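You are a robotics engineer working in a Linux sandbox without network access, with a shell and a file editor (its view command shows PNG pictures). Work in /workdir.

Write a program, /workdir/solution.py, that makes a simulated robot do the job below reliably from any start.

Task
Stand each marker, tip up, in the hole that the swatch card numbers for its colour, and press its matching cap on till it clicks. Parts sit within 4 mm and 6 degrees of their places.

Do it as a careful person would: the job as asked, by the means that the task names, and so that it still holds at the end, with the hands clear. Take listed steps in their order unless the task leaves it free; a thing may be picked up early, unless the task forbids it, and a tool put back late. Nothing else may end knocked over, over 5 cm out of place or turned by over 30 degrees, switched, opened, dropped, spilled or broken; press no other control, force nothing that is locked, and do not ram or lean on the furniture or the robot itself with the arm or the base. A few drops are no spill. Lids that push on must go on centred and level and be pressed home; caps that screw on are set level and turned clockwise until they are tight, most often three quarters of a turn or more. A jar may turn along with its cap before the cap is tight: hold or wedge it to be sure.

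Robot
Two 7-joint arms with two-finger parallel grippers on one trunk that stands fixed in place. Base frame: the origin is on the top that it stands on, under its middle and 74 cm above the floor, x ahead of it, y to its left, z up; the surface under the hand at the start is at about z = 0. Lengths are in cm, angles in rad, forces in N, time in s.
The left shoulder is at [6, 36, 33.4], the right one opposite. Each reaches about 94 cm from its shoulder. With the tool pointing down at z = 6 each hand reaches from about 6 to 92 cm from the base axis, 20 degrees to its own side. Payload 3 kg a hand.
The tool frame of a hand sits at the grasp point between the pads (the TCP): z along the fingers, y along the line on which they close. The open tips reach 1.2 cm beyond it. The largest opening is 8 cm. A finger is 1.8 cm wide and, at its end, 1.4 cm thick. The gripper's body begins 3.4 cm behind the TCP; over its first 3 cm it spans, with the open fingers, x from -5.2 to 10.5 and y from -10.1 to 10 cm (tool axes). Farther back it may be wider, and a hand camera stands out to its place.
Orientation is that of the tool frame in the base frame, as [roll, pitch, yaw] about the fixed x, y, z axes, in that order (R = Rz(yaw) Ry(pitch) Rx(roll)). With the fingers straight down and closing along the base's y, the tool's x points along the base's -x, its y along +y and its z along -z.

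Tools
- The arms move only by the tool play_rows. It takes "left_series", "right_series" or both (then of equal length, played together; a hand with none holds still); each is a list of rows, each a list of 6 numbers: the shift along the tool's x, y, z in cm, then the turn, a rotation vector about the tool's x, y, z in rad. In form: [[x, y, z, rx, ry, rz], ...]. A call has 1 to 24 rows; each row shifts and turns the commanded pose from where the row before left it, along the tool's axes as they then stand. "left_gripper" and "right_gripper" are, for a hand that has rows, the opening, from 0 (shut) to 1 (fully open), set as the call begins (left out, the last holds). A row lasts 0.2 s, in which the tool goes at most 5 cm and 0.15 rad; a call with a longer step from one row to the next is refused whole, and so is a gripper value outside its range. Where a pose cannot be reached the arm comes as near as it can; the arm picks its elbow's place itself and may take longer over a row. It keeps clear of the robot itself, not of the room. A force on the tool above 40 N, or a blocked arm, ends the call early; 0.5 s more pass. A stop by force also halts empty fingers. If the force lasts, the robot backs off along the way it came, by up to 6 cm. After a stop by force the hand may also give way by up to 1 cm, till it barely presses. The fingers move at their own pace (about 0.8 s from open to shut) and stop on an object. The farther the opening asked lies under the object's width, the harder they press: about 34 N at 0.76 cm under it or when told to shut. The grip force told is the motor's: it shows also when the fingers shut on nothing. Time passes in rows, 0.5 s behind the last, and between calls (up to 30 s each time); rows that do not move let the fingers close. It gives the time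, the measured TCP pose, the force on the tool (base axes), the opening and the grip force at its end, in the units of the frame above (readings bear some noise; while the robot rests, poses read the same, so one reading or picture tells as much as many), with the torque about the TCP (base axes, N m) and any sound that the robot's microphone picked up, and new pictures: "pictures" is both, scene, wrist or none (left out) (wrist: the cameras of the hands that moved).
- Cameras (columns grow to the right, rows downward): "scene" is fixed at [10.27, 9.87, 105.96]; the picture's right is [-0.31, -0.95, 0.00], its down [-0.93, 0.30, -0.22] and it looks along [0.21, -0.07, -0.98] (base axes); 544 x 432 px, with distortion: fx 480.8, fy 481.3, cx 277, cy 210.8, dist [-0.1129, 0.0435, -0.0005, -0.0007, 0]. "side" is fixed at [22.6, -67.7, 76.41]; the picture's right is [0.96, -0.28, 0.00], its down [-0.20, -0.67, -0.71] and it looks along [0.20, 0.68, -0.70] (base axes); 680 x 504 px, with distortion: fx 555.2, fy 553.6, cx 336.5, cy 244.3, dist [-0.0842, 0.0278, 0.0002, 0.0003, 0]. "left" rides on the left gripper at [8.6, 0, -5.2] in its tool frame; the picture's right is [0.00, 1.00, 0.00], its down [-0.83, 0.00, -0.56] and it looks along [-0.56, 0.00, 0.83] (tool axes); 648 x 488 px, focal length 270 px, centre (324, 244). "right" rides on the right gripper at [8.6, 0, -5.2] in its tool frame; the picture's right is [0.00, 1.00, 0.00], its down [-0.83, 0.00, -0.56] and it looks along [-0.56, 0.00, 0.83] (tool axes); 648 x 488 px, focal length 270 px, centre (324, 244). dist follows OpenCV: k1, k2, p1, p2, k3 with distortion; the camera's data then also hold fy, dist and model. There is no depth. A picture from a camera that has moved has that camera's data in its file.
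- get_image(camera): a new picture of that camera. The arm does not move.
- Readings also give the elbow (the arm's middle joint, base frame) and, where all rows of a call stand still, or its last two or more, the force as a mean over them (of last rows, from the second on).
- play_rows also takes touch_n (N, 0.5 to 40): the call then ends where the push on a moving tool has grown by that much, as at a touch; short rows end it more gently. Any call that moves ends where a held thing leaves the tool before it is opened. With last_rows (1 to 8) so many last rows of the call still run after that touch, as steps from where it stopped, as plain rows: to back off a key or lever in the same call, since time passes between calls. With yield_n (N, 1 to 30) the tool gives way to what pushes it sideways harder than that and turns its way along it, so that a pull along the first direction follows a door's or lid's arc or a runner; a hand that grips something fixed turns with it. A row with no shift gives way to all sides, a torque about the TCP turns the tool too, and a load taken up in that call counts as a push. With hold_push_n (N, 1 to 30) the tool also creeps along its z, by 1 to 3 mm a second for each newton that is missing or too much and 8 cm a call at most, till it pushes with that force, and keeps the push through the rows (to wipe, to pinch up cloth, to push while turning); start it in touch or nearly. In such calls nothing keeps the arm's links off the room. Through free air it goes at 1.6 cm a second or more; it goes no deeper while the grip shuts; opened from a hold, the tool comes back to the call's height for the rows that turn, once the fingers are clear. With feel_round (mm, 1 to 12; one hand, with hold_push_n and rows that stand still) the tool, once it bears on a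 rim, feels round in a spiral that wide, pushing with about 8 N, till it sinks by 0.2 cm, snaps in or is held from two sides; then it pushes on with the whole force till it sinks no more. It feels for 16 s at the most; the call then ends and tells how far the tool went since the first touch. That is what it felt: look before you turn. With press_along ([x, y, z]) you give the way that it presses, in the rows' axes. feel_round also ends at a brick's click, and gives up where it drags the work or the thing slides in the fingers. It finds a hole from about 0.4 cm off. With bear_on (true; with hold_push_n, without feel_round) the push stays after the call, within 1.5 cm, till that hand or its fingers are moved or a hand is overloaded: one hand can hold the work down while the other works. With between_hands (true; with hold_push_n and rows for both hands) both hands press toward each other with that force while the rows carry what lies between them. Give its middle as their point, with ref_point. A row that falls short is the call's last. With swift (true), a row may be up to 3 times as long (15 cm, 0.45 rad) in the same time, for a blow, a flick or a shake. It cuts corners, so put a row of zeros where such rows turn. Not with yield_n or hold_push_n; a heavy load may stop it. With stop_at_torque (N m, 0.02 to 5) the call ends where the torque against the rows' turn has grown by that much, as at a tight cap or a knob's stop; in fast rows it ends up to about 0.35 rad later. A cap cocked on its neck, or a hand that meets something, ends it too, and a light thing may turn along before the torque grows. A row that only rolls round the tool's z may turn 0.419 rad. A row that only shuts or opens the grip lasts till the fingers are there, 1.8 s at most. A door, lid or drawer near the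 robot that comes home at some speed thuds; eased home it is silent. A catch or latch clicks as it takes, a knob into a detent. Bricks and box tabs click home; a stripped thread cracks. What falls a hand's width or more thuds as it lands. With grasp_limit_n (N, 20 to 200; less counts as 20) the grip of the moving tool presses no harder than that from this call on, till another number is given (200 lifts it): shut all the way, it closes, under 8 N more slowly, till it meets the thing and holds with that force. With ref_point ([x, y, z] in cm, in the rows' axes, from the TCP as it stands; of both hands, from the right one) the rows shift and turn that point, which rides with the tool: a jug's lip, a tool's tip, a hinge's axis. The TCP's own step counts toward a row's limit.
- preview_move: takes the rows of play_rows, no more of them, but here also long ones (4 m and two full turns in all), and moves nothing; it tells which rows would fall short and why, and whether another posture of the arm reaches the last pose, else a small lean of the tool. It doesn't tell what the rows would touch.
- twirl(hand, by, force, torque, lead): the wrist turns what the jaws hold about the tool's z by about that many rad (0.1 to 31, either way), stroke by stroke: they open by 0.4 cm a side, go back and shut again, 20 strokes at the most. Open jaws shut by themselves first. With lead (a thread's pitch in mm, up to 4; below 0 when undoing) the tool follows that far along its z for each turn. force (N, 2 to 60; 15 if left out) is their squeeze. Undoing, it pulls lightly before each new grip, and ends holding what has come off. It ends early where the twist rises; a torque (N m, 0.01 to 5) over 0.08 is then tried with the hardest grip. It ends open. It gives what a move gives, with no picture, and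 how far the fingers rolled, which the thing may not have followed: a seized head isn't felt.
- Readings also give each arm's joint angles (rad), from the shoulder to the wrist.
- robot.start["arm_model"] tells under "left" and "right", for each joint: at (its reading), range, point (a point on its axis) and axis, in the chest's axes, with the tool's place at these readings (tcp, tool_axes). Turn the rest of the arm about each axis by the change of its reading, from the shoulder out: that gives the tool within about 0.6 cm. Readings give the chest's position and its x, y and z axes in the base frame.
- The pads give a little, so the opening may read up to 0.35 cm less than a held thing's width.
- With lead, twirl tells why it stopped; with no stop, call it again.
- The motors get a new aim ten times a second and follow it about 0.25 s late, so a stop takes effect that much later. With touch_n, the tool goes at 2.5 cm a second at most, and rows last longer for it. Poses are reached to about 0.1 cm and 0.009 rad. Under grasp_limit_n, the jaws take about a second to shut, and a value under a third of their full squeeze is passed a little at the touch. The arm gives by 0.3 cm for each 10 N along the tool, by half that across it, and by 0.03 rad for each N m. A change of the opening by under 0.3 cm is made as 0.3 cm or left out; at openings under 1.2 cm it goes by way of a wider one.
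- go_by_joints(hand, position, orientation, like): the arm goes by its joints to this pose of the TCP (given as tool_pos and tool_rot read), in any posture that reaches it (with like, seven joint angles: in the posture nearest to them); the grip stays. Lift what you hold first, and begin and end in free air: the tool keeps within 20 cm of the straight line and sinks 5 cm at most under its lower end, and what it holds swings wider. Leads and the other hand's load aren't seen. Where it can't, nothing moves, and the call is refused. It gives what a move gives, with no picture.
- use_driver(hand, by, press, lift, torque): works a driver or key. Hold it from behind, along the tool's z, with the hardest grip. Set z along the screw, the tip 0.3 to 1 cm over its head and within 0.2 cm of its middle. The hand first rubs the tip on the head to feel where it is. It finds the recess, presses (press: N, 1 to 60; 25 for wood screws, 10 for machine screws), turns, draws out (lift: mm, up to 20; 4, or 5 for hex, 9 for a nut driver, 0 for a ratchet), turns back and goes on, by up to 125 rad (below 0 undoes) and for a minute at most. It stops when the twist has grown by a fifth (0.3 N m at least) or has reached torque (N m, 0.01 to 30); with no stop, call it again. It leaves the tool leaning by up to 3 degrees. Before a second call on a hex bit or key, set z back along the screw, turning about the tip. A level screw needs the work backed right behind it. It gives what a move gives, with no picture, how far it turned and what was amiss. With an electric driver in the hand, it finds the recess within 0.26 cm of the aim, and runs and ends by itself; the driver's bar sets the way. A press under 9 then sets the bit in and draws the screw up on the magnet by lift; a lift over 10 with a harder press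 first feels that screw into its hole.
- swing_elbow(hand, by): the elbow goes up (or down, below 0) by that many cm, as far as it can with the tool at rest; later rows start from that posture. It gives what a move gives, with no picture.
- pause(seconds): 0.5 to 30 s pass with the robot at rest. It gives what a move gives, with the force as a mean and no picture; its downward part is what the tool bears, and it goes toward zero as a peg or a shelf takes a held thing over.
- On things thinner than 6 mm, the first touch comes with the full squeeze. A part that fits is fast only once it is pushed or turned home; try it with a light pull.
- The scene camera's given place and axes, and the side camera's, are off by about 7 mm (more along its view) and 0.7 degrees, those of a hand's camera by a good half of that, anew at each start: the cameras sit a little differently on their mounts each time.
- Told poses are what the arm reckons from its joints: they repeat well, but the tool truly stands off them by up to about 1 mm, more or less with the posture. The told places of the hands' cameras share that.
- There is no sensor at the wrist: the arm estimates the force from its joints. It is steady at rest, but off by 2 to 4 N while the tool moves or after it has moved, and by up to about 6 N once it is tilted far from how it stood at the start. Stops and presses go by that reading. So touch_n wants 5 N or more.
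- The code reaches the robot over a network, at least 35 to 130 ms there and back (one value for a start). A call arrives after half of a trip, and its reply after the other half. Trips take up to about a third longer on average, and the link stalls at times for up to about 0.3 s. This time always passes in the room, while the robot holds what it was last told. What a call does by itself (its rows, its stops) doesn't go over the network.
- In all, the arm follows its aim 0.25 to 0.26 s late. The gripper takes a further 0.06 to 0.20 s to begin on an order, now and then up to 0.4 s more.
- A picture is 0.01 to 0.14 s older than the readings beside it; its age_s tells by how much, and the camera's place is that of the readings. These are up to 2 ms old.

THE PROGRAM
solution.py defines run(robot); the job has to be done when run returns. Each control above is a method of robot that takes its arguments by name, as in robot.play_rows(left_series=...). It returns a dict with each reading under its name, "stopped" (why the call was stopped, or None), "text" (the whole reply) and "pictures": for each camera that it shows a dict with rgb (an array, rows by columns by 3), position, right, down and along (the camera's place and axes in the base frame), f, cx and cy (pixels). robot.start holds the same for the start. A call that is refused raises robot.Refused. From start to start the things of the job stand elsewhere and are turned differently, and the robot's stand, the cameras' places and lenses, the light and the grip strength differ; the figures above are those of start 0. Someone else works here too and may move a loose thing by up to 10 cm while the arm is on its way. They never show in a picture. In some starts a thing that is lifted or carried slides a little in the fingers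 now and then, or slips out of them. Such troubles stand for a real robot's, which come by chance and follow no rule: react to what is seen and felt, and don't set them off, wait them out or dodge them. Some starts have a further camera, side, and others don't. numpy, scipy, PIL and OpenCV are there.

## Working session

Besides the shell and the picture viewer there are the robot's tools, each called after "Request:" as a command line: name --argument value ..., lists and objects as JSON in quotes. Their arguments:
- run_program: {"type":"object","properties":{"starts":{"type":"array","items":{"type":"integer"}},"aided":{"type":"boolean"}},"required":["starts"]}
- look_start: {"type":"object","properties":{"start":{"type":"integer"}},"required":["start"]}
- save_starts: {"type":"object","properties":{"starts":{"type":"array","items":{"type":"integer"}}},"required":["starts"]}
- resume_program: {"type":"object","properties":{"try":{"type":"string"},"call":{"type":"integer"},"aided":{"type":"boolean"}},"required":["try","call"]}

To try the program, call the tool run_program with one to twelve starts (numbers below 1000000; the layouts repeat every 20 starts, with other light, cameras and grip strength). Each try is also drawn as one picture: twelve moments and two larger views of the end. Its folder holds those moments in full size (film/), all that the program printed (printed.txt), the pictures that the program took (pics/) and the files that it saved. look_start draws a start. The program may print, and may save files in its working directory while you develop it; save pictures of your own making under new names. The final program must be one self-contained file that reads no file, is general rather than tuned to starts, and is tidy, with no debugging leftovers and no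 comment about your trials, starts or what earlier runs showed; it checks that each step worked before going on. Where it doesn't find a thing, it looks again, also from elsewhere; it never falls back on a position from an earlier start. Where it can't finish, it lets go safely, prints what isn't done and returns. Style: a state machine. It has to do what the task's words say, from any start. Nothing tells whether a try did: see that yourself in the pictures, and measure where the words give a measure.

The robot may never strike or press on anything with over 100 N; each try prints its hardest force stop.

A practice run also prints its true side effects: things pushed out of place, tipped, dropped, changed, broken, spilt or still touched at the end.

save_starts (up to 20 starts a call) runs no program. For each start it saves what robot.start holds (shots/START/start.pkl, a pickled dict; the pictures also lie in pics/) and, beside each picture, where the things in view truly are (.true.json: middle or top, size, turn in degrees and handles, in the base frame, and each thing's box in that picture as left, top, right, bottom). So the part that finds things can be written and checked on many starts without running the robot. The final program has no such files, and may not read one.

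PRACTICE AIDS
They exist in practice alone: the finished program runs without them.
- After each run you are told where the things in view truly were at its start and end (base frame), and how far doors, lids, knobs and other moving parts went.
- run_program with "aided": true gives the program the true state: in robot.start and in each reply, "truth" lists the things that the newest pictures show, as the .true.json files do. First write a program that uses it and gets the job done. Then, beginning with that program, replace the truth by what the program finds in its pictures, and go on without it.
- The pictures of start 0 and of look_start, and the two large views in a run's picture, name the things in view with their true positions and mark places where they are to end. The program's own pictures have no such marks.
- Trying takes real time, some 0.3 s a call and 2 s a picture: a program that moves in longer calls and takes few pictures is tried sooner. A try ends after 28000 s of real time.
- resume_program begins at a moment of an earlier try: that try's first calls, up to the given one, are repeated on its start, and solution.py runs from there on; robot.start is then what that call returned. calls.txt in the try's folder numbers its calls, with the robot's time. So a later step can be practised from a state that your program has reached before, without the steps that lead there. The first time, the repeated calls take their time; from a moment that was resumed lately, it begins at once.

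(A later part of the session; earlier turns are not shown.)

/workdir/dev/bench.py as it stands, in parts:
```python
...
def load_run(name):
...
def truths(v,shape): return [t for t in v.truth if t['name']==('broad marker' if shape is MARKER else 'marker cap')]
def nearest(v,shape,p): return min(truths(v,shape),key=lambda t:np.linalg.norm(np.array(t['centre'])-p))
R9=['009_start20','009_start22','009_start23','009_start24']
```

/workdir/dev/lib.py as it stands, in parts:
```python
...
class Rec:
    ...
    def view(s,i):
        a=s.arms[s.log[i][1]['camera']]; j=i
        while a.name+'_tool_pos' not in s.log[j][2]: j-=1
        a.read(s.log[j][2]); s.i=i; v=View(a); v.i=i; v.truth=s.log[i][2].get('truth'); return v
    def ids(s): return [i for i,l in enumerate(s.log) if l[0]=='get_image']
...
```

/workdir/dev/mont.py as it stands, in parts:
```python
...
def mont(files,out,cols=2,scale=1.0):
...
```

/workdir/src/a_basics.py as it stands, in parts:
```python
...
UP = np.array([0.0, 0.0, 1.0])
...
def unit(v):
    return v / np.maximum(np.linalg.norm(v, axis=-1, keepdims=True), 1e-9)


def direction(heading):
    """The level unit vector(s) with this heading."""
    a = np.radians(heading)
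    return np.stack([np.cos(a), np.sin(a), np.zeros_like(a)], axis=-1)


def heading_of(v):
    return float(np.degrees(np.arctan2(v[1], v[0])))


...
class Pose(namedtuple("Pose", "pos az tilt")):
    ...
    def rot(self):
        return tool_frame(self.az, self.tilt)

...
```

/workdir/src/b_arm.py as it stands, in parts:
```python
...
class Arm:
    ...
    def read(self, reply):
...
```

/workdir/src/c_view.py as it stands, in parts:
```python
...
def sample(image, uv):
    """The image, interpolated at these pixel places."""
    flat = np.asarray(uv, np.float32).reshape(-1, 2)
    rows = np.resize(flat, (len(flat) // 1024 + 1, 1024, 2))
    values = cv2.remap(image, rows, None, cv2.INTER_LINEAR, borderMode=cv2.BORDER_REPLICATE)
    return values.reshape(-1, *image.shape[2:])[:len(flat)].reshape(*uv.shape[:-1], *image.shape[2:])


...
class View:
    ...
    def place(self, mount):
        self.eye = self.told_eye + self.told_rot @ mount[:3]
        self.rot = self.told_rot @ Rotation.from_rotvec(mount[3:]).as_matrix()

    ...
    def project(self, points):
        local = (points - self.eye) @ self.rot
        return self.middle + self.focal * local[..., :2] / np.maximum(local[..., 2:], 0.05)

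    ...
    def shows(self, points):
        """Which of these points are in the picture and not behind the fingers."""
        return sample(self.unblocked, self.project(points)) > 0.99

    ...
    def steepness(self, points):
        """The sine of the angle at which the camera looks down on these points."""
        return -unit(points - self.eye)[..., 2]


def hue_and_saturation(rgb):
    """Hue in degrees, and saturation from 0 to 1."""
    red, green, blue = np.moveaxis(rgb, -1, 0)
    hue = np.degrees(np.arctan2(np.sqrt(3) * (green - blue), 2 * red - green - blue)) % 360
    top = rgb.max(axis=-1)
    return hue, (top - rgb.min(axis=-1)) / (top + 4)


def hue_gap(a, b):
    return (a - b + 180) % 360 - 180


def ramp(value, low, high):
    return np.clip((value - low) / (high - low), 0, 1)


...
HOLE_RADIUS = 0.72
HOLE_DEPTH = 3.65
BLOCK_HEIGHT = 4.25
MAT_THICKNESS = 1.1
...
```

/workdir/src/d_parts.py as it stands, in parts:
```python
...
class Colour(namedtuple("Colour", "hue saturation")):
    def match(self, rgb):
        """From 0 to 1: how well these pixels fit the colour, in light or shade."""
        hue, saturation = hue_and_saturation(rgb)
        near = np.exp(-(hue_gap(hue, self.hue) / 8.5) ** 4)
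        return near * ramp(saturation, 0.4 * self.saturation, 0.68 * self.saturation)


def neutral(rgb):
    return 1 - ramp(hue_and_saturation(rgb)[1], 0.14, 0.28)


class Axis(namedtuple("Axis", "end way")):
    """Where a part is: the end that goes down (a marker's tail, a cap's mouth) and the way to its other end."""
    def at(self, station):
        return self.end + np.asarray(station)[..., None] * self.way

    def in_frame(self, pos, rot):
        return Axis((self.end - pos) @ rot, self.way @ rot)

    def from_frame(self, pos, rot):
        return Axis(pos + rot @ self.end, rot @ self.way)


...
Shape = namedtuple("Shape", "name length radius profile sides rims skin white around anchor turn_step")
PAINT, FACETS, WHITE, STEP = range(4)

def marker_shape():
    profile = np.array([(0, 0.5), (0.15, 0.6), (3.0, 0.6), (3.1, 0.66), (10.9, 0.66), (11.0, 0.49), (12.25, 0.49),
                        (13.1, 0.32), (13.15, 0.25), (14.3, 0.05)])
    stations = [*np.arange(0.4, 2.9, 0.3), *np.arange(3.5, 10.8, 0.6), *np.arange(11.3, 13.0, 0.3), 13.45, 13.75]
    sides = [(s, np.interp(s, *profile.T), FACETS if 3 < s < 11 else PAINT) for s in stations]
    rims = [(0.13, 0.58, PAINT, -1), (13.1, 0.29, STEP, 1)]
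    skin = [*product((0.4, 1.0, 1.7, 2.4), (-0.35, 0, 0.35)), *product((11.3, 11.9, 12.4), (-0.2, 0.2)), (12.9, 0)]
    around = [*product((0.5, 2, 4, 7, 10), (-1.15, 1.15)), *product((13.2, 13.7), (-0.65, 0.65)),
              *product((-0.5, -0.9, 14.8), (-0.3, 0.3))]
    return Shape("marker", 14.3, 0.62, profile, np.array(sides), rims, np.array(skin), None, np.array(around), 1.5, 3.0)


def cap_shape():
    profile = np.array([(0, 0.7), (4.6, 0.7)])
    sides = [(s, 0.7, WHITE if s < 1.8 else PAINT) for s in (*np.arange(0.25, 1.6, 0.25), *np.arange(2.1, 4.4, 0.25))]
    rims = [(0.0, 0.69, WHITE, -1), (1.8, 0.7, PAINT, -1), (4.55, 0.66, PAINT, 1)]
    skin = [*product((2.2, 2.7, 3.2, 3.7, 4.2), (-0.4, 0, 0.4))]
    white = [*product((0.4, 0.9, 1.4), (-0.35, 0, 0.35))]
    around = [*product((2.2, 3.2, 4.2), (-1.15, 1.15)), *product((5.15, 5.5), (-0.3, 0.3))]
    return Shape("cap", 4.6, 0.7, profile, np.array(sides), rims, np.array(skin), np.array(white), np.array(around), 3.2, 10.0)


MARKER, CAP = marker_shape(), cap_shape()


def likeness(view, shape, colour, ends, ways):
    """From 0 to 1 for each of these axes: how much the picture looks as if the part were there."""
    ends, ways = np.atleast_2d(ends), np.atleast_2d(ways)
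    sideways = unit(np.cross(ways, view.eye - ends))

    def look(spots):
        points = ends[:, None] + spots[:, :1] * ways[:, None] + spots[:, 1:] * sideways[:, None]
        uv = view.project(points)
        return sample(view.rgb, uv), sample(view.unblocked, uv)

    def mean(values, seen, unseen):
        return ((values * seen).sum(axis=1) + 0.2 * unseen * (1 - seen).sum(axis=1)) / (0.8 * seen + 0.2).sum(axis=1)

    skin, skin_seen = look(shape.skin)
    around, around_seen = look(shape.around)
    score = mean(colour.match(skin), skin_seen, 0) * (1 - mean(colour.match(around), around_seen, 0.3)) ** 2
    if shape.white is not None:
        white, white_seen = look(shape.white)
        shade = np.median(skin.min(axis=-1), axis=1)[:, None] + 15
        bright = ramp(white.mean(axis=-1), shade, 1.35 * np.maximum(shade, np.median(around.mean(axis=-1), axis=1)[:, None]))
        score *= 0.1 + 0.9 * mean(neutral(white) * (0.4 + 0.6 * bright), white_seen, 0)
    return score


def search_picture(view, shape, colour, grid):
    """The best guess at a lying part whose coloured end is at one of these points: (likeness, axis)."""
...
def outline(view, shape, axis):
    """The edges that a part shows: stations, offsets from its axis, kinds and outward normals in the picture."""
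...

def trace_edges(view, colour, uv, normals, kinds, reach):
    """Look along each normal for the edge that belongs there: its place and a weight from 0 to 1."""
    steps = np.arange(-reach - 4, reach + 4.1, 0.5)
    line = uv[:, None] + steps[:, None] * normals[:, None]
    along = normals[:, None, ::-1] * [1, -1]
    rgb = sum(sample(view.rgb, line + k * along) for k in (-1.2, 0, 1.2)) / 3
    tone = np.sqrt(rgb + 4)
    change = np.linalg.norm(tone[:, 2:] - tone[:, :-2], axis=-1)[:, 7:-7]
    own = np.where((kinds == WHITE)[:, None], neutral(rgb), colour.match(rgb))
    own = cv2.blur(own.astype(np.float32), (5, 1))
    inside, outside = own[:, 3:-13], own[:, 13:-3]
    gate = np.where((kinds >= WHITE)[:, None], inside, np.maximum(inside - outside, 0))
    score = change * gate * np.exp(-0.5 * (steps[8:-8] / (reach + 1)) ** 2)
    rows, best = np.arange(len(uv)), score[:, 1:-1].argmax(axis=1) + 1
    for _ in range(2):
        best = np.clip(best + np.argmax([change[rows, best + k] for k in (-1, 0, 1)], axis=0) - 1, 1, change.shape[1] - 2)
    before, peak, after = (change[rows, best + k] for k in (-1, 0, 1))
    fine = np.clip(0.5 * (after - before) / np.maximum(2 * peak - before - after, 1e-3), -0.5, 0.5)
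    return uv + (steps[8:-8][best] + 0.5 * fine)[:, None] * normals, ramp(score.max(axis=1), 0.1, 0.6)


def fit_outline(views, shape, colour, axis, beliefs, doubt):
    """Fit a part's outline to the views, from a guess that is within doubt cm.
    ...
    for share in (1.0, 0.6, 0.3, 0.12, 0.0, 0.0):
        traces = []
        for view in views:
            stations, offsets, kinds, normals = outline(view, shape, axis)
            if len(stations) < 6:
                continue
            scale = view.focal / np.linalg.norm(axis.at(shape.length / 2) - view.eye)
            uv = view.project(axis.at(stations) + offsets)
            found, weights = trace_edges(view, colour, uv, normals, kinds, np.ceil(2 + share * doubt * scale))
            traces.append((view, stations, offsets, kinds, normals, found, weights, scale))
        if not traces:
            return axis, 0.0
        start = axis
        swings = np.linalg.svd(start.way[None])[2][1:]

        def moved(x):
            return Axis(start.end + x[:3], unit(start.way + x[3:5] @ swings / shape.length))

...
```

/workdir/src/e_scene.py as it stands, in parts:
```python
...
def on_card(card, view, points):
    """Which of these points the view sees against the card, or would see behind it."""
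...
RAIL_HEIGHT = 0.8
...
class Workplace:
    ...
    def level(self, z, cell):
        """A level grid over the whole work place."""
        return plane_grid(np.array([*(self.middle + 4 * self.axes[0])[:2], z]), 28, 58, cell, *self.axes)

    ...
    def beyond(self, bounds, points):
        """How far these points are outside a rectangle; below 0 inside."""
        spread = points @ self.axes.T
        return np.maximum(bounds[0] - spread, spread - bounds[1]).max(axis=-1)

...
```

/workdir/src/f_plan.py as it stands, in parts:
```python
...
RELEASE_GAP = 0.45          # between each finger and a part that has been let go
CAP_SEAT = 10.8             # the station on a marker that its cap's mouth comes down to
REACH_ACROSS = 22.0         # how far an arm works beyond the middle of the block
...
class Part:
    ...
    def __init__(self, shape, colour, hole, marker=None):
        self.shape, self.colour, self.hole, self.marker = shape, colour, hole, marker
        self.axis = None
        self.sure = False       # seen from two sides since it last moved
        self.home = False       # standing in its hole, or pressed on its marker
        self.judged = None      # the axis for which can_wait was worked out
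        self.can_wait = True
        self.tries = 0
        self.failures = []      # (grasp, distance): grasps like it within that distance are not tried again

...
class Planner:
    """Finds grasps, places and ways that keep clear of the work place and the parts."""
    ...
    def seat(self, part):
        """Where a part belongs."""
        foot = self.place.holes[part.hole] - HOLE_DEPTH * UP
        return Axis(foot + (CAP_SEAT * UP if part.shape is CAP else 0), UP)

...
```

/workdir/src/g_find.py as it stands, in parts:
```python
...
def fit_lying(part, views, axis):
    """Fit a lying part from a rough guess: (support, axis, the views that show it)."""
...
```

View /workdir/dev/m1.png

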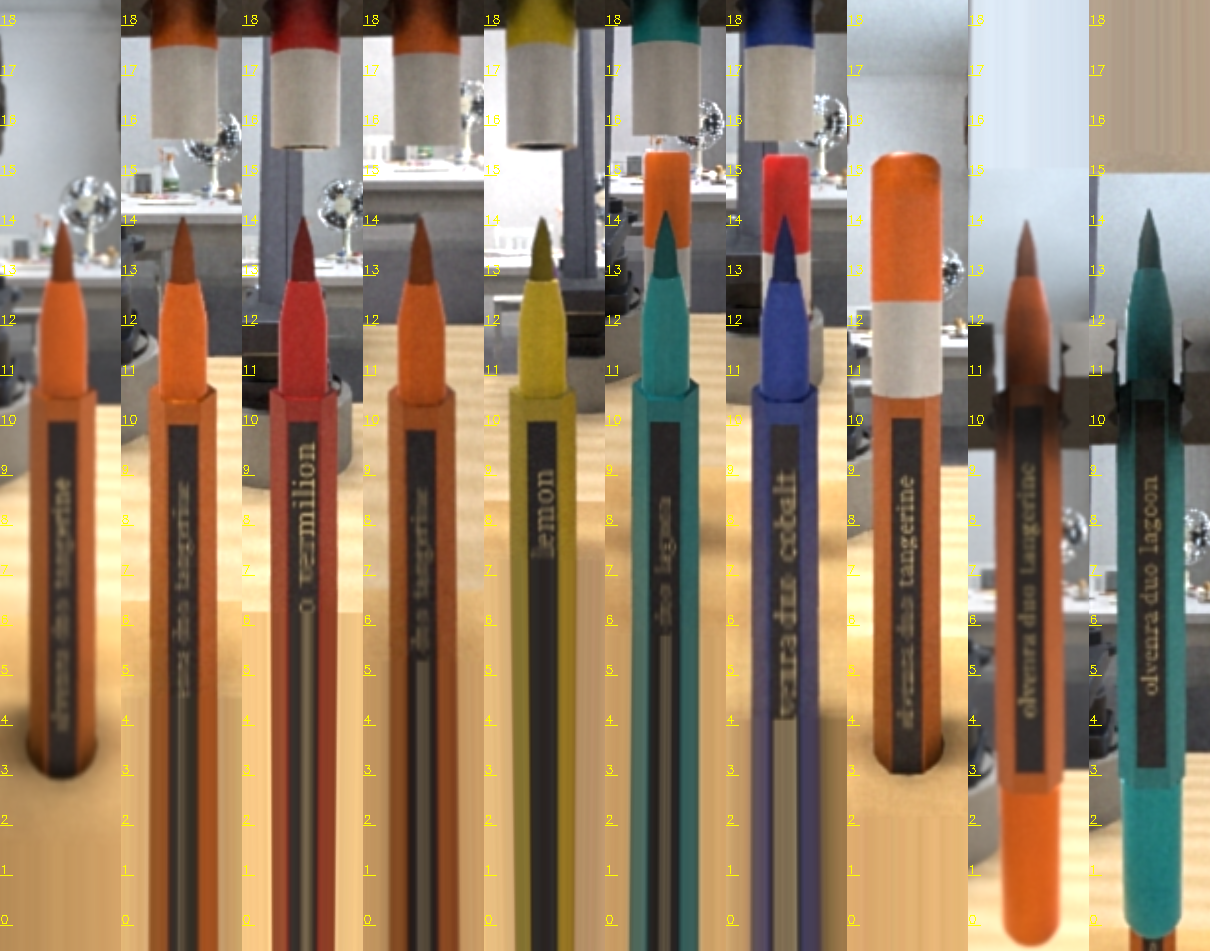

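```bash
cd /workdir; cp -r src dev/src_v9; python3 - <<'E'
import re
p='src/d_parts.py'; s=open(p).read()
s=s.replace('''    def match(self, rgb):
        """From 0 to 1: how well these pixels fit the colour, in light or shade."""
        hue, saturation = hue_and_saturation(rgb)
        near = np.exp(-(hue_gap(hue, self.hue) / 8.5) ** 4)
        return near * ramp(saturation, 0.4 * self.saturation, 0.68 * self.saturation)
''','''    def match(self, rgb, spread=8.5):
        """From 0 to 1: how well these pixels fit the colour."""
        hue, saturation = hue_and_saturation(rgb)
        near = np.exp(-(hue_gap(hue, self.hue) / spread) ** 4)
        return near * ramp(saturation, 0.4 * self.saturation, 0.68 * self.saturation)

    def as_seen(self, rgb):
        """The colour as these pixels of a part show it, since shade tints it."""
        own = rgb[self.match(rgb, 26) > 0.5]
        if len(own) < 3:
            return self
        hue, saturation = hue_and_saturation(own)
        return Colour(self.hue + np.median(hue_gap(hue, self.hue)), np.median(saturation))
''')
a=s.index('def marker_shape():'); b=s.index('def cap_shape():')
s=s[:a]+'''def marker_shape(hidden=0.0):
    """A marker, without what lies below the hidden station."""
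    profile = np.array([(0, 0.45), (0.2, 0.58), (2.95, 0.58), (3.0, 0.66), (10.7, 0.66), (10.75, 0.48), (12.1, 0.48),
                        (12.95, 0.32), (13.0, 0.24), (14.3, 0.04)])
    stations = [*np.arange(0.4, 2.8, 0.3), *np.arange(3.4, 10.5, 0.7), *np.arange(11.0, 12.9, 0.3), 13.25, 13.5, 13.75]
    sides = [(s, np.interp(s, *profile.T), FACETS if 3 < s < 10.7 else PAINT) for s in stations]
    rims = [(0.1, 0.54, PAINT, -1), (12.95, 0.29, STEP, 1)]
    skin = [*product((0.4, 1.0, 1.7, 2.4), (-0.35, 0, 0.35)), *product((11.1, 11.7, 12.3), (-0.2, 0.2)), (12.7, 0)]
    around = [*product((0.5, 2, 4, 7, 10), (-1.15, 1.15)), *product((13.2, 13.7), (-0.65, 0.65)),
              *product((-0.5, -0.9, 14.8), (-0.3, 0.3))]
    sides, rims, skin, around = ([spot for spot in spots if not hidden or spot[0] > hidden] for spots in (sides, rims, skin, around))
    return Shape("marker", 14.3, 0.62, profile, np.array(sides), rims, np.array(skin), None, np.array(around), 1.5, 3.0)


'''+s[b:]
s=s.replace('''MARKER, CAP = marker_shape(), cap_shape()
''','''MARKER, MARKER_IN_HOLE, CAP = marker_shape(), marker_shape(HOLE_DEPTH + 1), cap_shape()


def look_at(view, spots, ends, ways):
    """The colours at these spots of a shape, for each of its axes, and which of them the view shows."""
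    ends, ways = np.atleast_2d(ends), np.atleast_2d(ways)
    sideways = unit(np.cross(ways, view.eye - ends))
    uv = view.project(ends[:, None] + spots[:, :1] * ways[:, None] + spots[:, 1:] * sideways[:, None])
    return sample(view.rgb, uv), sample(view.unblocked, uv)
''')
a=s.index('    ends, ways = np.atleast_2d(ends), np.atleast_2d(ways)\n    sideways = unit(np.cross(ways, view.eye - ends))\n\n    def look'); b=s.index('    def mean(values')
s=s[:a]+s[b:]
s=s.replace('look(shape.skin)','look_at(view, shape.skin, ends, ways)').replace('look(shape.around)','look_at(view, shape.around, ends, ways)').replace('look(shape.white)','look_at(view, shape.white, ends, ways)')
s=s.replace('''def trace_edges(view, colour, uv, normals, kinds, reach):
    """Look along each normal for the edge that belongs there: its place and a weight from 0 to 1."""
''','''def palette(view, shape, colour, axis):
    """A part's colour in this view, and the brightness of its white band."""
    skin, seen = look_at(view, shape.skin, *axis)
    white = 255.0 if shape.white is None else np.quantile(look_at(view, shape.white, *axis)[0].mean(axis=-1), 0.6)
    return colour.as_seen(skin[seen > 0.5]), white + 1


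def trace_edges(view, colour, white, uv, normals, kinds, reach):
    """Look along each normal for the edge that belongs there: its place and a weight from 0 to 1."""
''')
s=s.replace('''    own = np.where((kinds == WHITE)[:, None], neutral(rgb), colour.match(rgb))
''','''    light = rgb.mean(axis=-1) / white
    band = (1 - ramp(hue_and_saturation(rgb)[1], 0.22, 0.36)) * ramp(light, 0.5, 0.7) * ramp(light, 1.7, 1.4)
    own = np.where((kinds == WHITE)[:, None], band, colour.match(rgb, 11))
''')
s=s.replace('''            found, weights = trace_edges(view, colour, uv, normals, kinds, np.ceil(2 + share * doubt * scale))
''','''            reach = np.ceil(2 + share * doubt * scale)
            found, weights = trace_edges(view, *palette(view, shape, colour, axis), uv, normals, kinds, reach)
''')
open(p,'w').write(s)
E
cat > dev/b3.py <<'E'
# lying caps and markers in SEARCH view pairs: free stereo fit from a disturbed truth
exec(open('/workdir/dev/bench.py').read())
rng=np.random.default_rng(0)
def true_axis(t,shape):
    w=direction(t['yaw']-90.)*np.sin(np.radians(t['tilt']))+UP*np.cos(np.radians(t['tilt'])); return Axis(np.array(t['centre'])-w*shape.length/2,w)
def pairs(r):
    L=open(r.d+'/trace.txt').read().split('\n'); ids=r.ids(); out=[]
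    for a,b in zip(L,L[1:]):
        m=re.match(r' *(\d+) +\d+ SEARCH (c\w+) -> CHOOSE sure True',b)
        if m: out.append((m[2],[i for i in ids if int(a.split()[0])<i<=int(m[1])][-2:]))
    return out
def identify(r,V,n):
    p=r.parts[n]; T=[t for t in truths(V[0],p.shape) if t['tilt']>60]
    sc=[np.mean([likeness(v,p.shape,p.colour,*true_axis(t,p.shape))[0] for v in V]) for t in T]
    return (T[int(np.argmax(sc))],max(sc)) if T else (None,0)
if __name__=='__main__':
  E=[]
  for name in R9:
    r=load_run(name)
    for n,I in pairs(r):
        V=[r.view(i) for i in I]; p=r.parts[n]; t,sc=identify(r,V,n)
        if sc<0.3: continue
        A=true_axis(t,CAP); g=Axis(A.end+rng.normal(0,.2,3)*[1,1,.5],unit(A.way+rng.normal(0,.08,3)*[1,1,0]))
        sup,ax,sh=fit_lying(p,V,g); e=ax.at(2.3)-t['centre']; dt=np.degrees(np.arcsin(ax.way[2])-np.arcsin(A.way[2]))
        E.append([*e,dt,sup])
        if abs(dt)>7 or sup<0.6: print(name,I,n,'sup %.2f'%sup,e,'dtilt %.0f'%dt,len(sh))
  E=np.array(E); print(len(E),E.mean(0),E.std(0))
E
export OMP_NUM_THREADS=1; time python3 dev/b3.py
```

```text
009_start20 [662, 665] corange sup 0.87 [ 0.13  0.   -0.14] dtilt -13 2
009_start20 [726, 728] corange sup 0.95 [-0.09 -0.02  0.38] dtilt -18 2
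7 [-0.03 -0.   -0.02 -6.98  0.93] [0.08 0.02 0.17 5.57 0.05]
real	0m10.226s
user	0m9.554s
sys	0m0.408s
```

```bash
cd /workdir; cat > dev/b4.py <<'E'
import sys; __name__='x'
exec(open('/workdir/dev/b3.py').read())
def crop(v,shape,colour,axes,half=3.6,size=420):
    c=axes[0].at(shape.length/2); uv=v.project(c); sc=v.focal/((c-v.eye)@v.rot[:,2]); k=size/(2*half*sc)
    M=np.array([[k,0,size/2-k*uv[0]],[0,k,size/2-k*uv[1]]]); im=cv2.warpAffine(bgr(v.rgb*1.2),M,(size,size),flags=cv2.INTER_CUBIC)
    T=lambda p:tuple(np.round(M@np.r_[p,1]).astype(int))
    for ax,col in zip(axes,[(255,255,0),(0,0,0)]):
        st,off,kinds,nor=outline(v,shape,ax); P=v.project(ax.at(st)+off)
        for q in P: cv2.circle(im,T(q),2,col,-1)
        if ax is axes[0]:
            F,w=trace_edges(v,*palette(v,shape,colour,ax),P,nor,kinds,3)
            for q,x in zip(F,w): cv2.drawMarker(im,T(q),(0,0,255) if x>0.5 else (255,0,255),cv2.MARKER_CROSS,5)
    return im
E
cat > dev/b5.py <<'E'
exec(open('/workdir/dev/b4.py').read())
ims=[]
for name,I,n in (('009_start20',[726,728],'corange'),('009_start20',[662,665],'corange'),('009_start23',[463,468],'corange')):
    r=load_run(name); ids=r.ids()
    if I[0] not in ids: I=[i for i in ids if i<=I[1]][-2:]
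    V=[r.view(i) for i in I]; p=r.parts[n]; t,sc=identify(r,V,n); print(t,sc); A=true_axis(t,CAP)
    sup,ax,sh=fit_lying(p,V,A); print(sup,ax)
    ims+=[crop(v,CAP,p.colour,[ax,A]) for v in V]
mont(ims,'dev/m1.png',4,1.0)
E
python3 dev/b5.py
```

```text
{'name': 'marker cap', 'centre': [39.8, -30.9, 1.8], 'size': [1.4, 1.4, 4.6], 'yaw': -180.0, 'tilt': 90, 'foot_top_z': [0.9, 2.6]} 0.9475703091404961
0.9468085106382979 Axis(end=array([ 39.55, -33.1 ,   2.9 ]), way=array([ 0.07,  0.95, -0.31]))
{'name': 'marker cap', 'centre': [17.5, 5.9, 0.7], 'size': [1.4, 1.4, 4.6], 'yaw': 93.0, 'tilt': 90, 'foot_top_z': [-0.2, 1.6]} 0.9207283292288515
0.8829787234042553 Axis(end=array([15.39,  5.83,  1.07]), way=array([ 0.98,  0.03, -0.22]))
{'name': 'marker cap', 'centre': [41.2, 7.9, 1.8], 'size': [1.4, 1.4, 4.6], 'yaw': -12.0, 'tilt': 90, 'foot_top_z': [1.0, 2.6]} 0.012280311507963833
0.0 Axis(end=array([42.16, 11.25,  0.39]), way=array([-0.3 , -0.76,  0.58]))
```

View /workdir/dev/m1.png

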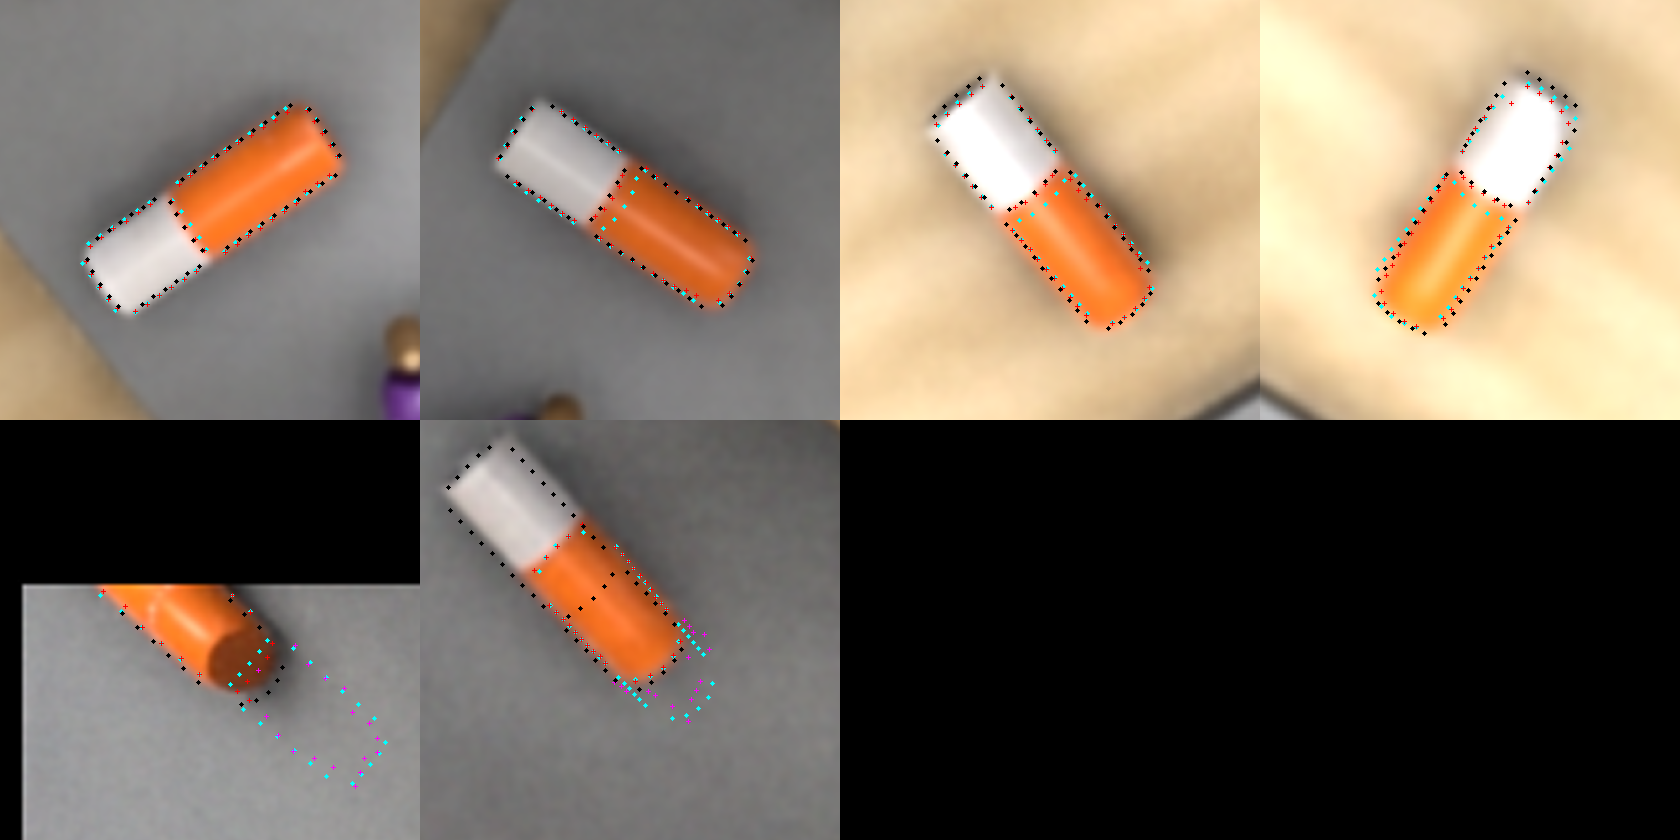

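```bash
cd /workdir; sed -i 's/rims = \[(0.1, 0.54, PAINT, -1), (12.95, 0.29, STEP, 1)\]/rims = [(0.05, 0.42, PAINT, -1), (12.95, 0.29, STEP, 1)]/; s/(4.55, 0.66, PAINT, 1)\]/(4.57, 0.55, PAINT, 1)]/' src/d_parts.py; sed -i 's/^CAP_SEAT = 10.8 /CAP_SEAT = 10.75/' src/f_plan.py
cat > src/g_find.py <<'E'


# ---------------------------------------------------------------- keeping track of the parts

WELL_SUPPORTED = 0.55

# flat: it is known to lie level on the surface under it.  stereo: it was seen from two sides.
Sighting = namedtuple("Sighting", "axis support flat stereo")


def in_sight(view, shape, axis):
    return view.shows(axis.at(np.linspace(0, shape.length, 5))).mean() > 0.9 and view.steepness(axis.end) > 0.55


def behind(view, points, part):
    """Which of these points the view sees in line with a part."""
    ends = view.project(part.axis.at(np.array([-0.3, part.shape.length + 0.3])))
    offsets, span = view.project(points) - ends[0], ends[1] - ends[0]
    shares = np.clip(offsets @ span / max(span @ span, 1), 0, 1)
    width = 1.1 * view.focal / np.linalg.norm(part.axis.at(part.shape.length) - view.eye)
    return np.linalg.norm(offsets - shares[..., None] * span, axis=-1) < width


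def unclaimed(place, part, view, points):
    """Which of these points could show the part's colour because it is there, and for no other reason."""
    free = view.shows(points) & (view.steepness(points) > 0.55) & ~on_card(place.card, view, points)
    return free & ~behind(view, points, part.marker) if part.marker and part.marker.axis else free


def level_guesses(place, part, views):
    """Where the part may be lying, going by single views; the likeliest first."""
    low, high = (place.level(z, 0.35).reshape(-1, 3) for z in (place.mat_z + 0.8, place.middle[2] + 0.7))
    grid = np.concatenate([low, high[place.beyond(place.block, high) < 2]])
    found = [search_picture(view, part.shape, part.colour, grid[unclaimed(place, part, view, grid)]) for view in views]
    axes = [axis for score, axis in sorted(found, key=lambda guess: -guess[0])[:3] if score > 0.3]
    return axes + [Axis(axis.at(MARKER.length), -axis.way) for axis in axes[:2] if part.shape is MARKER]


def sloping_guesses(place, part, views):
    """Where the part may be leaning or standing on end, going by where the views agree on its colour."""
    shape, cell = part.shape, 0.4
    flat = place.level(place.table_z, cell).reshape(-1, 3)
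    points = np.concatenate([flat + height * UP for height in np.arange(0.4, 10.5, cell)])
    votes = np.zeros(len(points))
    for view in views:
        coloured = np.nonzero(sample(part.colour.match(view.rgb, 12).astype(np.float32), view.project(points)) > 0.5)[0]
        votes[coloured] += unclaimed(place, part, view, points[coloured])
    points = points[votes >= max(2, votes.max() - (len(views) > 2))]
    if len(points) < 4:
        return []
    crowds = cKDTree(points).query_ball_point(points, 0.6 * shape.length)
    points = points[max(crowds, key=len)]
    middle = points.mean(axis=0)
    if shape is MARKER:
        way = np.linalg.svd(points - middle, full_matrices=False)[2][0]
        middle = middle + np.quantile((points - middle) @ way, [0.02, 0.98]).mean() * way
        return [Axis(middle - side * shape.length / 2 * way, side * way) for side in (1, -1)]
    slopes = np.radians(np.arange(-90, 91, 15.0))[:, None, None]
    ways = (np.cos(slopes) * direction(np.arange(0, 360, 15.0)) + np.sin(slopes) * UP).reshape(-1, 3)
    ends = middle - shape.anchor * ways
    scores = sum(likeness(view, shape, part.colour, ends, ways) for view in views)
    return [Axis(ends[i], ways[i]) for i in np.argsort(-scores)[:2]]


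def flat_height(place, shape, axis):
    """The height of a part's axis if it lies flat about here; None where it can't."""
    line = axis.at(np.linspace(0, shape.length, 5))
    if place.beyond(place.block, line[2]) < 0:
        surface = place.middle[2]
    elif place.beyond(place.mat, line[2]) < -0.3:
        on_rails = shape is MARKER and line[2, 2] - shape.radius > place.mat_z + RAIL_HEIGHT / 2
        surface = place.mat_z + on_rails * RAIL_HEIGHT
    elif place.beyond(place.mat, line).min() > 0.4:
        surface = place.table_z
    else:
        return None
    near = np.abs(line[:, 2] - surface - shape.radius).max() < (0.5 if shape is MARKER else 1.5)
    return surface + shape.radius if near else None


def sight(place, part, views, axis):
    """Fit a loose part from a rough guess. A slope hardly shows in pictures, so flat is preferred where it fits."""
    shape, ends = part.shape, np.array([0, part.shape.length])
    for doubt, least in ((1.2, 0.0), (0.4, 0.3)):
        showing = [view for view in views if in_sight(view, shape, axis)
                   and likeness(view, shape, part.colour, *axis)[0] >= least]
        showing = sorted(showing, key=lambda view: np.linalg.norm(view.eye - axis.end))[:4]
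        if not showing:
            return Sighting(axis, 0.0, False, False)
        heights = [(station, UP, axis.at(station)[2], 1.0) for station in ends]
        axis, support = fit_outline(showing, shape, part.colour, axis, heights, doubt)
    rays = unit(np.array([view.eye for view in showing]) - axis.end)
    stereo, height = (rays @ rays.T).min() < np.cos(np.radians(14)), flat_height(place, shape, axis)
    if height is not None:
        heights = [(station, UP, height, 0.02) for station in ends]
        flat, flat_support = fit_outline(showing, shape, part.colour, axis, heights, 0.3)
        if flat_support > support - 0.15:
            return Sighting(flat, flat_support, True, stereo)
    return Sighting(axis, support, False, stereo)


def locate(place, part, views, any_slope=False):
    """Look for a loose part in these views, and bring its place up to date if it shows."""
    sightings = [sight(place, part, views, part.axis)] if part.axis else []
    for guesses in (level_guesses, sloping_guesses)[:1 + any_slope]:
        if not any(sighting.support > 0.7 and sighting.stereo for sighting in sightings):
            sightings += [sight(place, part, views, guess) for guess in guesses(place, part, views)]
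    sightings = [sighting for sighting in sightings if sighting.support > WELL_SUPPORTED]
    if sightings:
        best = max(sightings, key=lambda sighting: sighting.support + 0.15 * sighting.stereo + 0.05 * sighting.flat)
        if best.stereo or not part.sure:
            part.axis, part.flat, part.sure = best.axis, best.flat, best.stereo


def fit_resting(part, view):
    """A closer look at a part that should lie as before: (axis, support)."""
    heights = [(station, UP, part.axis.at(station)[2], 0.02) for station in (0, part.shape.length)]
    return fit_outline([view], part.shape, part.colour, part.axis, heights, 0.6)


def fit_standing(part, view, seat):
    """A marker in its hole, or the cap on it, given where it belongs: (axis, support)."""
    shape, foot, mouth = (MARKER_IN_HOLE, 0.0, HOLE_DEPTH) if part.shape is MARKER else (CAP, -CAP_SEAT, HOLE_DEPTH - CAP_SEAT)
    toward = direction(heading_of(view.eye - seat.end))
    across = np.cross(UP, toward)
    beliefs = [(station, way, seat.at(station) @ way, tolerance) for station, way, tolerance in (
        (foot, UP, 0.5), (mouth, toward, 0.04), (mouth, across, 0.08), (foot, toward, 0.02), (foot, across, 0.15))]
    return fit_outline([view], shape, part.colour, seat, beliefs, 0.9)


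def fit_held(part, view, grip):
    """Where a part is in the fingers: (grip, support). It is most likely where it was, but may have slid or swung."""
    shape, sideways = part.shape, view.tool_rot[:, 1]
    axis, pinch = grip.from_frame(view.tool_pos, view.tool_rot), -grip.end @ grip.way
    across = np.cross(axis.way, sideways)

    def fit(start, station, slack):
        far = station - 100
        beliefs = [(station, sideways, view.tool_pos @ sideways, 0.1), (far, sideways, view.tool_pos @ sideways, 1.5),
                   (station, across, start.at(station) @ across, 0.05 * slack), (far, across, start.at(far) @ across, 2 * slack ** 1.5),
                   (station, axis.way, start.at(station) @ axis.way, 0.3 * slack)]
        found, support = fit_outline([view], shape, part.colour, start, beliefs, 0.5)
        return found.in_frame(view.tool_pos, view.tool_rot), support

    stayed = fit(axis, pinch, 1)
    if stayed[1] > 0.85:
        return stayed
    stations, swings = np.array(list(product(np.arange(0.4, shape.length + 0.5, 0.15), np.radians(np.arange(-30, 31, 3))))).T
    ways = np.cos(swings)[:, None] * axis.way + np.sin(swings)[:, None] * across
    ends = axis.at(pinch) - stations[:, None] * ways
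    colour = palette(view, shape, part.colour, axis)[0]
    best = (likeness(view, shape, colour, ends, ways) - 0.02 * np.abs(stations - pinch) - 0.3 * np.abs(swings)).argmax()
    slid = fit(Axis(ends[best], ways[best]), stations[best], 4)
    return slid if slid[1] > stayed[1] + 0.1 else stayed
E
python3 - <<'E'
p='/workdir/src/f_plan.py'; s=open(p).read()
s=s.replace('''        self.sure = False       # seen from two sides since it last moved
''','''        self.sure = False       # its place is known well enough to reach for it
        self.flat = False       # known to lie level
''')
open(p,'w').write(s)
E
cat > dev/b3.py <<'E'
# lying caps and markers in SEARCH view pairs
exec(open('/workdir/dev/bench.py').read())
rng=np.random.default_rng(0)
def true_axis(t,shape,sg=1):
    w=sg*(direction(t['yaw']-90.)*np.sin(np.radians(t['tilt']))+UP*np.cos(np.radians(t['tilt']))); return Axis(np.array(t['centre'])-w*shape.length/2,w)
def pairs(r):
    L=open(r.d+'/trace.txt').read().split('\n'); ids=r.ids(); out=[]
    for a,b in zip(L,L[1:]):
        m=re.match(r' *(\d+) +\d+ SEARCH (\w+) -> CHOOSE sure True',b)
        if m: out.append((m[2],[i for i in ids if int(a.split()[0])<i<=int(m[1])][-3:]))
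    return out
def identify(r,V,n):
    p=r.parts[n]; T=[true_axis(t,p.shape,sg) for t in truths(V[-1],p.shape) if t['tilt']>60 for sg in(1,-1)]
    sc=[np.sort([likeness(v,p.shape,p.colour,*t)[0] for v in V])[-2:].mean() for t in T]
    return (T[int(np.argmax(sc))],max(sc)) if T else (None,0)
if __name__=='__main__':
  E=[]
  for name in sys.argv[1:] or R9:
    r=load_run(name)
    for n,I in pairs(r):
        V=[r.view(i) for i in I]; p=r.parts[n]; A,sc=identify(r,V,n)
        if sc<0.3: print('?',name,I,n,sc); continue
        p.axis=None; p.sure=False
        if p.marker:
            M,s2=identify(r,V,'m'+n[1:]); p.marker.axis=M if s2>0.4 else Axis(r.place.holes[p.hole]-3.65*UP,UP)
        locate(r.place,p,V)
        if p.axis is None: print(name,I,n,'not found'); continue
        L=p.shape.length/2; e=p.axis.at(L)-A.at(L); dt=np.degrees(np.arcsin(p.axis.way[2])-np.arcsin(A.way[2])); dh=hue_gap(heading_of(p.axis.way),heading_of(A.way))
        E.append([*e,dt,dh,n[0]=='m'])
        if abs(dt)>3 or not p.flat or not p.sure or np.abs(e).max()>0.25: print(name,I,n,p.sure,p.flat,e,'dtilt %.0f dh %.0f'%(dt,dh),A.at(L))
  E=np.array(E)
  for k in(0,1): e=E[E[:,-1]==k]; print(len(e),e.mean(0),e.std(0))
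E
export OMP_NUM_THREADS=1; time python3 dev/b3.py
```

```text
104 [-0.01  0.01 -0.07 -0.02 -0.03  0.  ] [0.05 0.04 0.02 0.02 1.36 0.  ]
16 [ 0.01  0.03 -0.05  0.01  0.    1.  ] [0.05 0.03 0.02 0.01 0.14 0.  ]
real	1m11.566s
user	1m11.060s
sys	0m0.721s
```

```bash
cd /workdir; sed -i 's/^HOLE_DEPTH = 3.65/HOLE_DEPTH = 3.6/; s/^BLOCK_HEIGHT = 4.25/BLOCK_HEIGHT = 4.2/' src/c_view.py
cat > dev/b6.py <<'E'
# held and standing
__name__='x'; exec(open('/workdir/dev/b4.py').read())
import collections
mode=sys.argv[1]; S=collections.defaultdict(list); ims=[]
for name in sys.argv[2:] or R9:
    r=load_run(name); P=Planner.__new__(Planner); P.place=r.place
    for i,kind,n,line in r.fits:
        p=r.parts[n]; L=p.shape.length/2
        if kind=='fit_held' and mode in('held','slid'):
            v=r.view(i); t=nearest(v,p.shape,v.tool_pos); c=np.array(t['centre']); st=v.tool_pos[2]-c[2]+L
            e=c-L*UP+rng.normal(0,.05,3)
            if t['tilt']>3: e=np.array([c[0],c[1],c[2]-L]); e[0]=(v.tool_pos+v.tool_rot@[0.3,0,0.55])[0] if 0 else e[0]
            g=Axis(e,UP)
            if mode=='slid':
                if t['tilt']>2: continue
                sw=np.radians(rng.uniform(-15,15)); w=np.array([np.sin(sw),0,np.cos(sw)]); sl=rng.uniform(-2,2) if n[0]=='m' else rng.uniform(-1,1)
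                g=Axis(g.at(st)-(st+sl)*w,w)
            g=g.in_frame(v.tool_pos,v.tool_rot); g=Axis(g.end*[1,0,1],unit(g.way*[1,0,1]))
            a,sup=fit_held(p,v,g); a=a.from_frame(v.tool_pos,v.tool_rot); err=a.at(L)-c; tl=np.degrees(np.arccos(a.way[2]))
            S[n[0]+('T' if t['tilt']>3 else '')].append([*err,tl-t['tilt'],sup])
            if sup<0.7 or np.abs(err).max()>0.25 or abs(tl-t['tilt'])>4: print(name,i,n,'sup %.2f'%sup,err,'tilt %.0f/%d'%(tl,t['tilt'])); ims.append(crop(v,p.shape,p.colour,[a],L*1.3))
        if kind=='fit_standing' and mode=='stand':
            v=r.view(i); seat=P.seat(p); t=nearest(v,p.shape,seat.at(L)); c=np.array(t['centre']); a,sup=fit_standing(p,v,seat); err=a.at(L)-c
            there=np.linalg.norm(c-seat.at(L))<1; tl=np.degrees(np.arccos(a.way[2]))
            S[n[0]+('' if there else 'absent')].append([*err,tl-t['tilt'],sup])
            if (sup<0.7 or np.abs(err).max()>0.2) or not there: print(name,i,n,there,'sup %.2f'%sup,err,'tilt %.0f/%d'%(tl,t['tilt'])); ims.append(crop(v,MARKER_IN_HOLE if n[0]=='m' else CAP,p.colour,[a],L*1.3))
for k,e in S.items(): e=np.array(e); print(k,len(e),e.mean(0),e.std(0),'min sup %.2f'%e[:,-1].min())
if ims: mont(ims[:12],'dev/m_%s.png'%mode,4,1.0)
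E
export OMP_NUM_THREADS=1; (python3 dev/b6.py held > dev/o1.txt 2>&1 &  python3 dev/b6.py stand > dev/o2.txt 2>&1; wait); cat dev/o1.txt dev/o2.txt
```

```text
009_start20 138 mviolet sup 0.57 [-0.04  0.02 -0.02] tilt 0/0
009_start20 924 cred sup 0.81 [ 0.03 -0.03  0.08] tilt 0/15
009_start20 926 cred sup 0.78 [ 0.29  0.06 -0.08] tilt 7/19
009_start20 1030 cred sup 0.52 [0.  0.  0.1] tilt 0/6
009_start20 1093 mblue sup 0.64 [0.13 0.01 0.1 ] tilt 2/1
009_start20 1100 mblue sup 0.69 [0.09 0.03 0.01] tilt 2/2
009_start20 1146 mgreen sup 0.68 [ 0.09 -0.   -0.11] tilt 1/2
009_start20 1151 mgreen sup 0.62 [-0.09 -0.01 -0.18] tilt 1/2
009_start20 1156 mgreen sup 0.65 [ 0.07  0.07 -0.11] tilt 0/1
009_start20 1508 cyellow sup 0.78 [-0.15  0.04  0.02] tilt 2/16
009_start22 154 mviolet sup 0.63 [ 0.04 -0.02 -0.1 ] tilt 0/1
009_start22 972 cred sup 0.81 [ 0.01 -0.04 -0.06] tilt 0/5
009_start22 976 cred sup 0.81 [0.01 0.04 0.04] tilt 1/6
009_start22 978 cred sup 0.77 [ 0.01 -0.02  0.07] tilt 1/7
009_start22 982 cred sup 0.84 [ 0.01 -0.04  0.05] tilt 1/6
009_start22 984 cred sup 0.80 [ 0.02 -0.01  0.  ] tilt 1/6
009_start22 990 cred sup 0.77 [ 0.01  0.03 -0.06] tilt 0/6
009_start22 994 cred sup 0.84 [0.02 0.01 0.01] tilt 1/6
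009_start22 1052 cred sup 0.67 [ 0.03 -0.1  -0.  ] tilt 1/2
009_start22 1058 cred sup 0.62 [-0.    0.06  0.06] tilt 1/4
009_start22 1680 cyellow sup 0.69 [0.   0.01 0.01] tilt 0/6
009_start22 1682 cyellow sup 0.83 [-0.05 -0.01 -0.17] tilt 12/6
009_start22 1754 cteal sup 0.74 [-0.02  0.03 -0.11] tilt 0/5
009_start23 200 mviolet sup 0.62 [ 0.04 -0.09 -0.11] tilt 0/1
009_start23 202 mviolet sup 0.50 [-0.04 -0.1  -0.04] tilt 0/1
009_start23 887 mgreen sup 0.65 [-0.07 -0.07 -0.18] tilt 0/2
009_start23 889 mgreen sup 0.64 [-0.04 -0.05 -0.17] tilt 1/3
009_start24 196 mviolet sup 0.63 [0.06 0.06 0.01] tilt 0/0
009_start24 587 mpink sup 0.91 [0.1  0.03 0.34] tilt 12/0
009_start24 589 mpink sup 0.81 [0.04 0.09 0.22] tilt 7/1
009_start24 983 cred sup 0.78 [ 0.02  0.04 -0.1 ] tilt 1/11
009_start24 987 cred sup 0.81 [ 0.02  0.07 -0.1 ] tilt 1/10
009_start24 995 cred sup 0.77 [ 0.    0.07 -0.11] tilt 1/7
009_start24 1047 cred sup 0.96 [-0.02 -0.   -0.1 ] tilt 1/5
009_start24 1051 cred sup 0.85 [ 0.    0.09 -0.13] tilt 0/5
009_start24 1190 mgreen sup 0.66 [ 0.01  0.02 -0.09] tilt 1/0
009_start24 1192 mgreen sup 0.70 [-0.08  0.04 -0.15] tilt 0/0
m 64 [ 0.04  0.   -0.03  0.22  0.82] [0.06 0.05 0.1  1.76 0.11] min sup 0.50
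cT 48 [-0.    0.03 -0.04 -3.81  0.86] [0.07 0.03 0.06 3.68 0.1 ] min sup 0.52
c 25 [-0.01 -0.01 -0.04 -0.78  0.89] [0.06 0.04 0.06 1.17 0.07] min sup 0.67
009_start20 143 mviolet True sup 0.64 [-0.15 -0.01  0.04] tilt 0/0
009_start20 648 corange False sup 0.08 [12.18  0.84 14.25] tilt 0/90
009_start20 740 morange True sup 0.97 [-0.45  0.01 -0.11] tilt 3/5
009_start20 748 corange False sup 0.10 [2.2  0.03 6.14] tilt 0/0
009_start20 934 cred False sup 0.21 [ 2.19 -4.71  7.26] tilt 0/0
009_start20 1030 mred True sup 0.81 [-0.48  0.1  -0.04] tilt 2/5
009_start20 1038 cred False sup 0.22 [ 1.03 -0.24  7.26] tilt 0/0
009_start20 1161 mgreen True sup 0.59 [-0.24 -0.04  0.02] tilt 0/0
009_start20 1459 cteal False sup 0.13 [ 7.16 -0.31  5.89] tilt 2/0
009_start20 1518 cyellow False sup 0.15 [2.55 0.58 7.19] tilt 3/0
009_start20 1660 mblue True sup 0.68 [-0.13  0.03 -0.02] tilt 0/0
009_start20 1668 cblue False sup 0.17 [ 1.89 -0.18  7.41] tilt 0/0
009_start22 135 morange True sup 0.93 [-0.21  0.04 -0.08] tilt 0/0
009_start22 159 mviolet True sup 0.61 [ 0.04 -0.02 -0.06] tilt 0/0
009_start22 848 morange True sup 0.95 [-0.2   0.03 -0.06] tilt 0/0
009_start22 1102 mblue True sup 0.67 [-0.19  0.07 -0.04] tilt 0/0
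009_start22 1150 mgreen True sup 0.47 [-0.19  0.03 -0.03] tilt 0/0
009_start23 207 mviolet True sup 0.71 [-0.24 -0.07 -0.02] tilt 1/0
009_start23 1150 myellow True sup 1.00 [-0.21 -0.04 -0.07] tilt 0/0
009_start23 1239 myellow True sup 0.89 [-0.23 -0.04 -0.06] tilt 0/0
009_start24 201 mviolet True sup 0.67 [-0.02  0.04  0.03] tilt 0/0
009_start24 1197 mgreen True sup 0.68 [-0.14  0.03 -0.04] tilt 0/0
m 64 [-0.13  0.02 -0.03  0.14  0.86] [0.09 0.03 0.04 0.56 0.12] min sup 0.47
cabsent 7 [  4.17  -0.57   7.92 -11.92   0.15] [ 3.75  1.74  2.65 31.78  0.05] min sup 0.08
c 10 [-0.   -0.02 -0.05  0.49  0.94] [0.05 0.05 0.05 0.2  0.08] min sup 0.72
```

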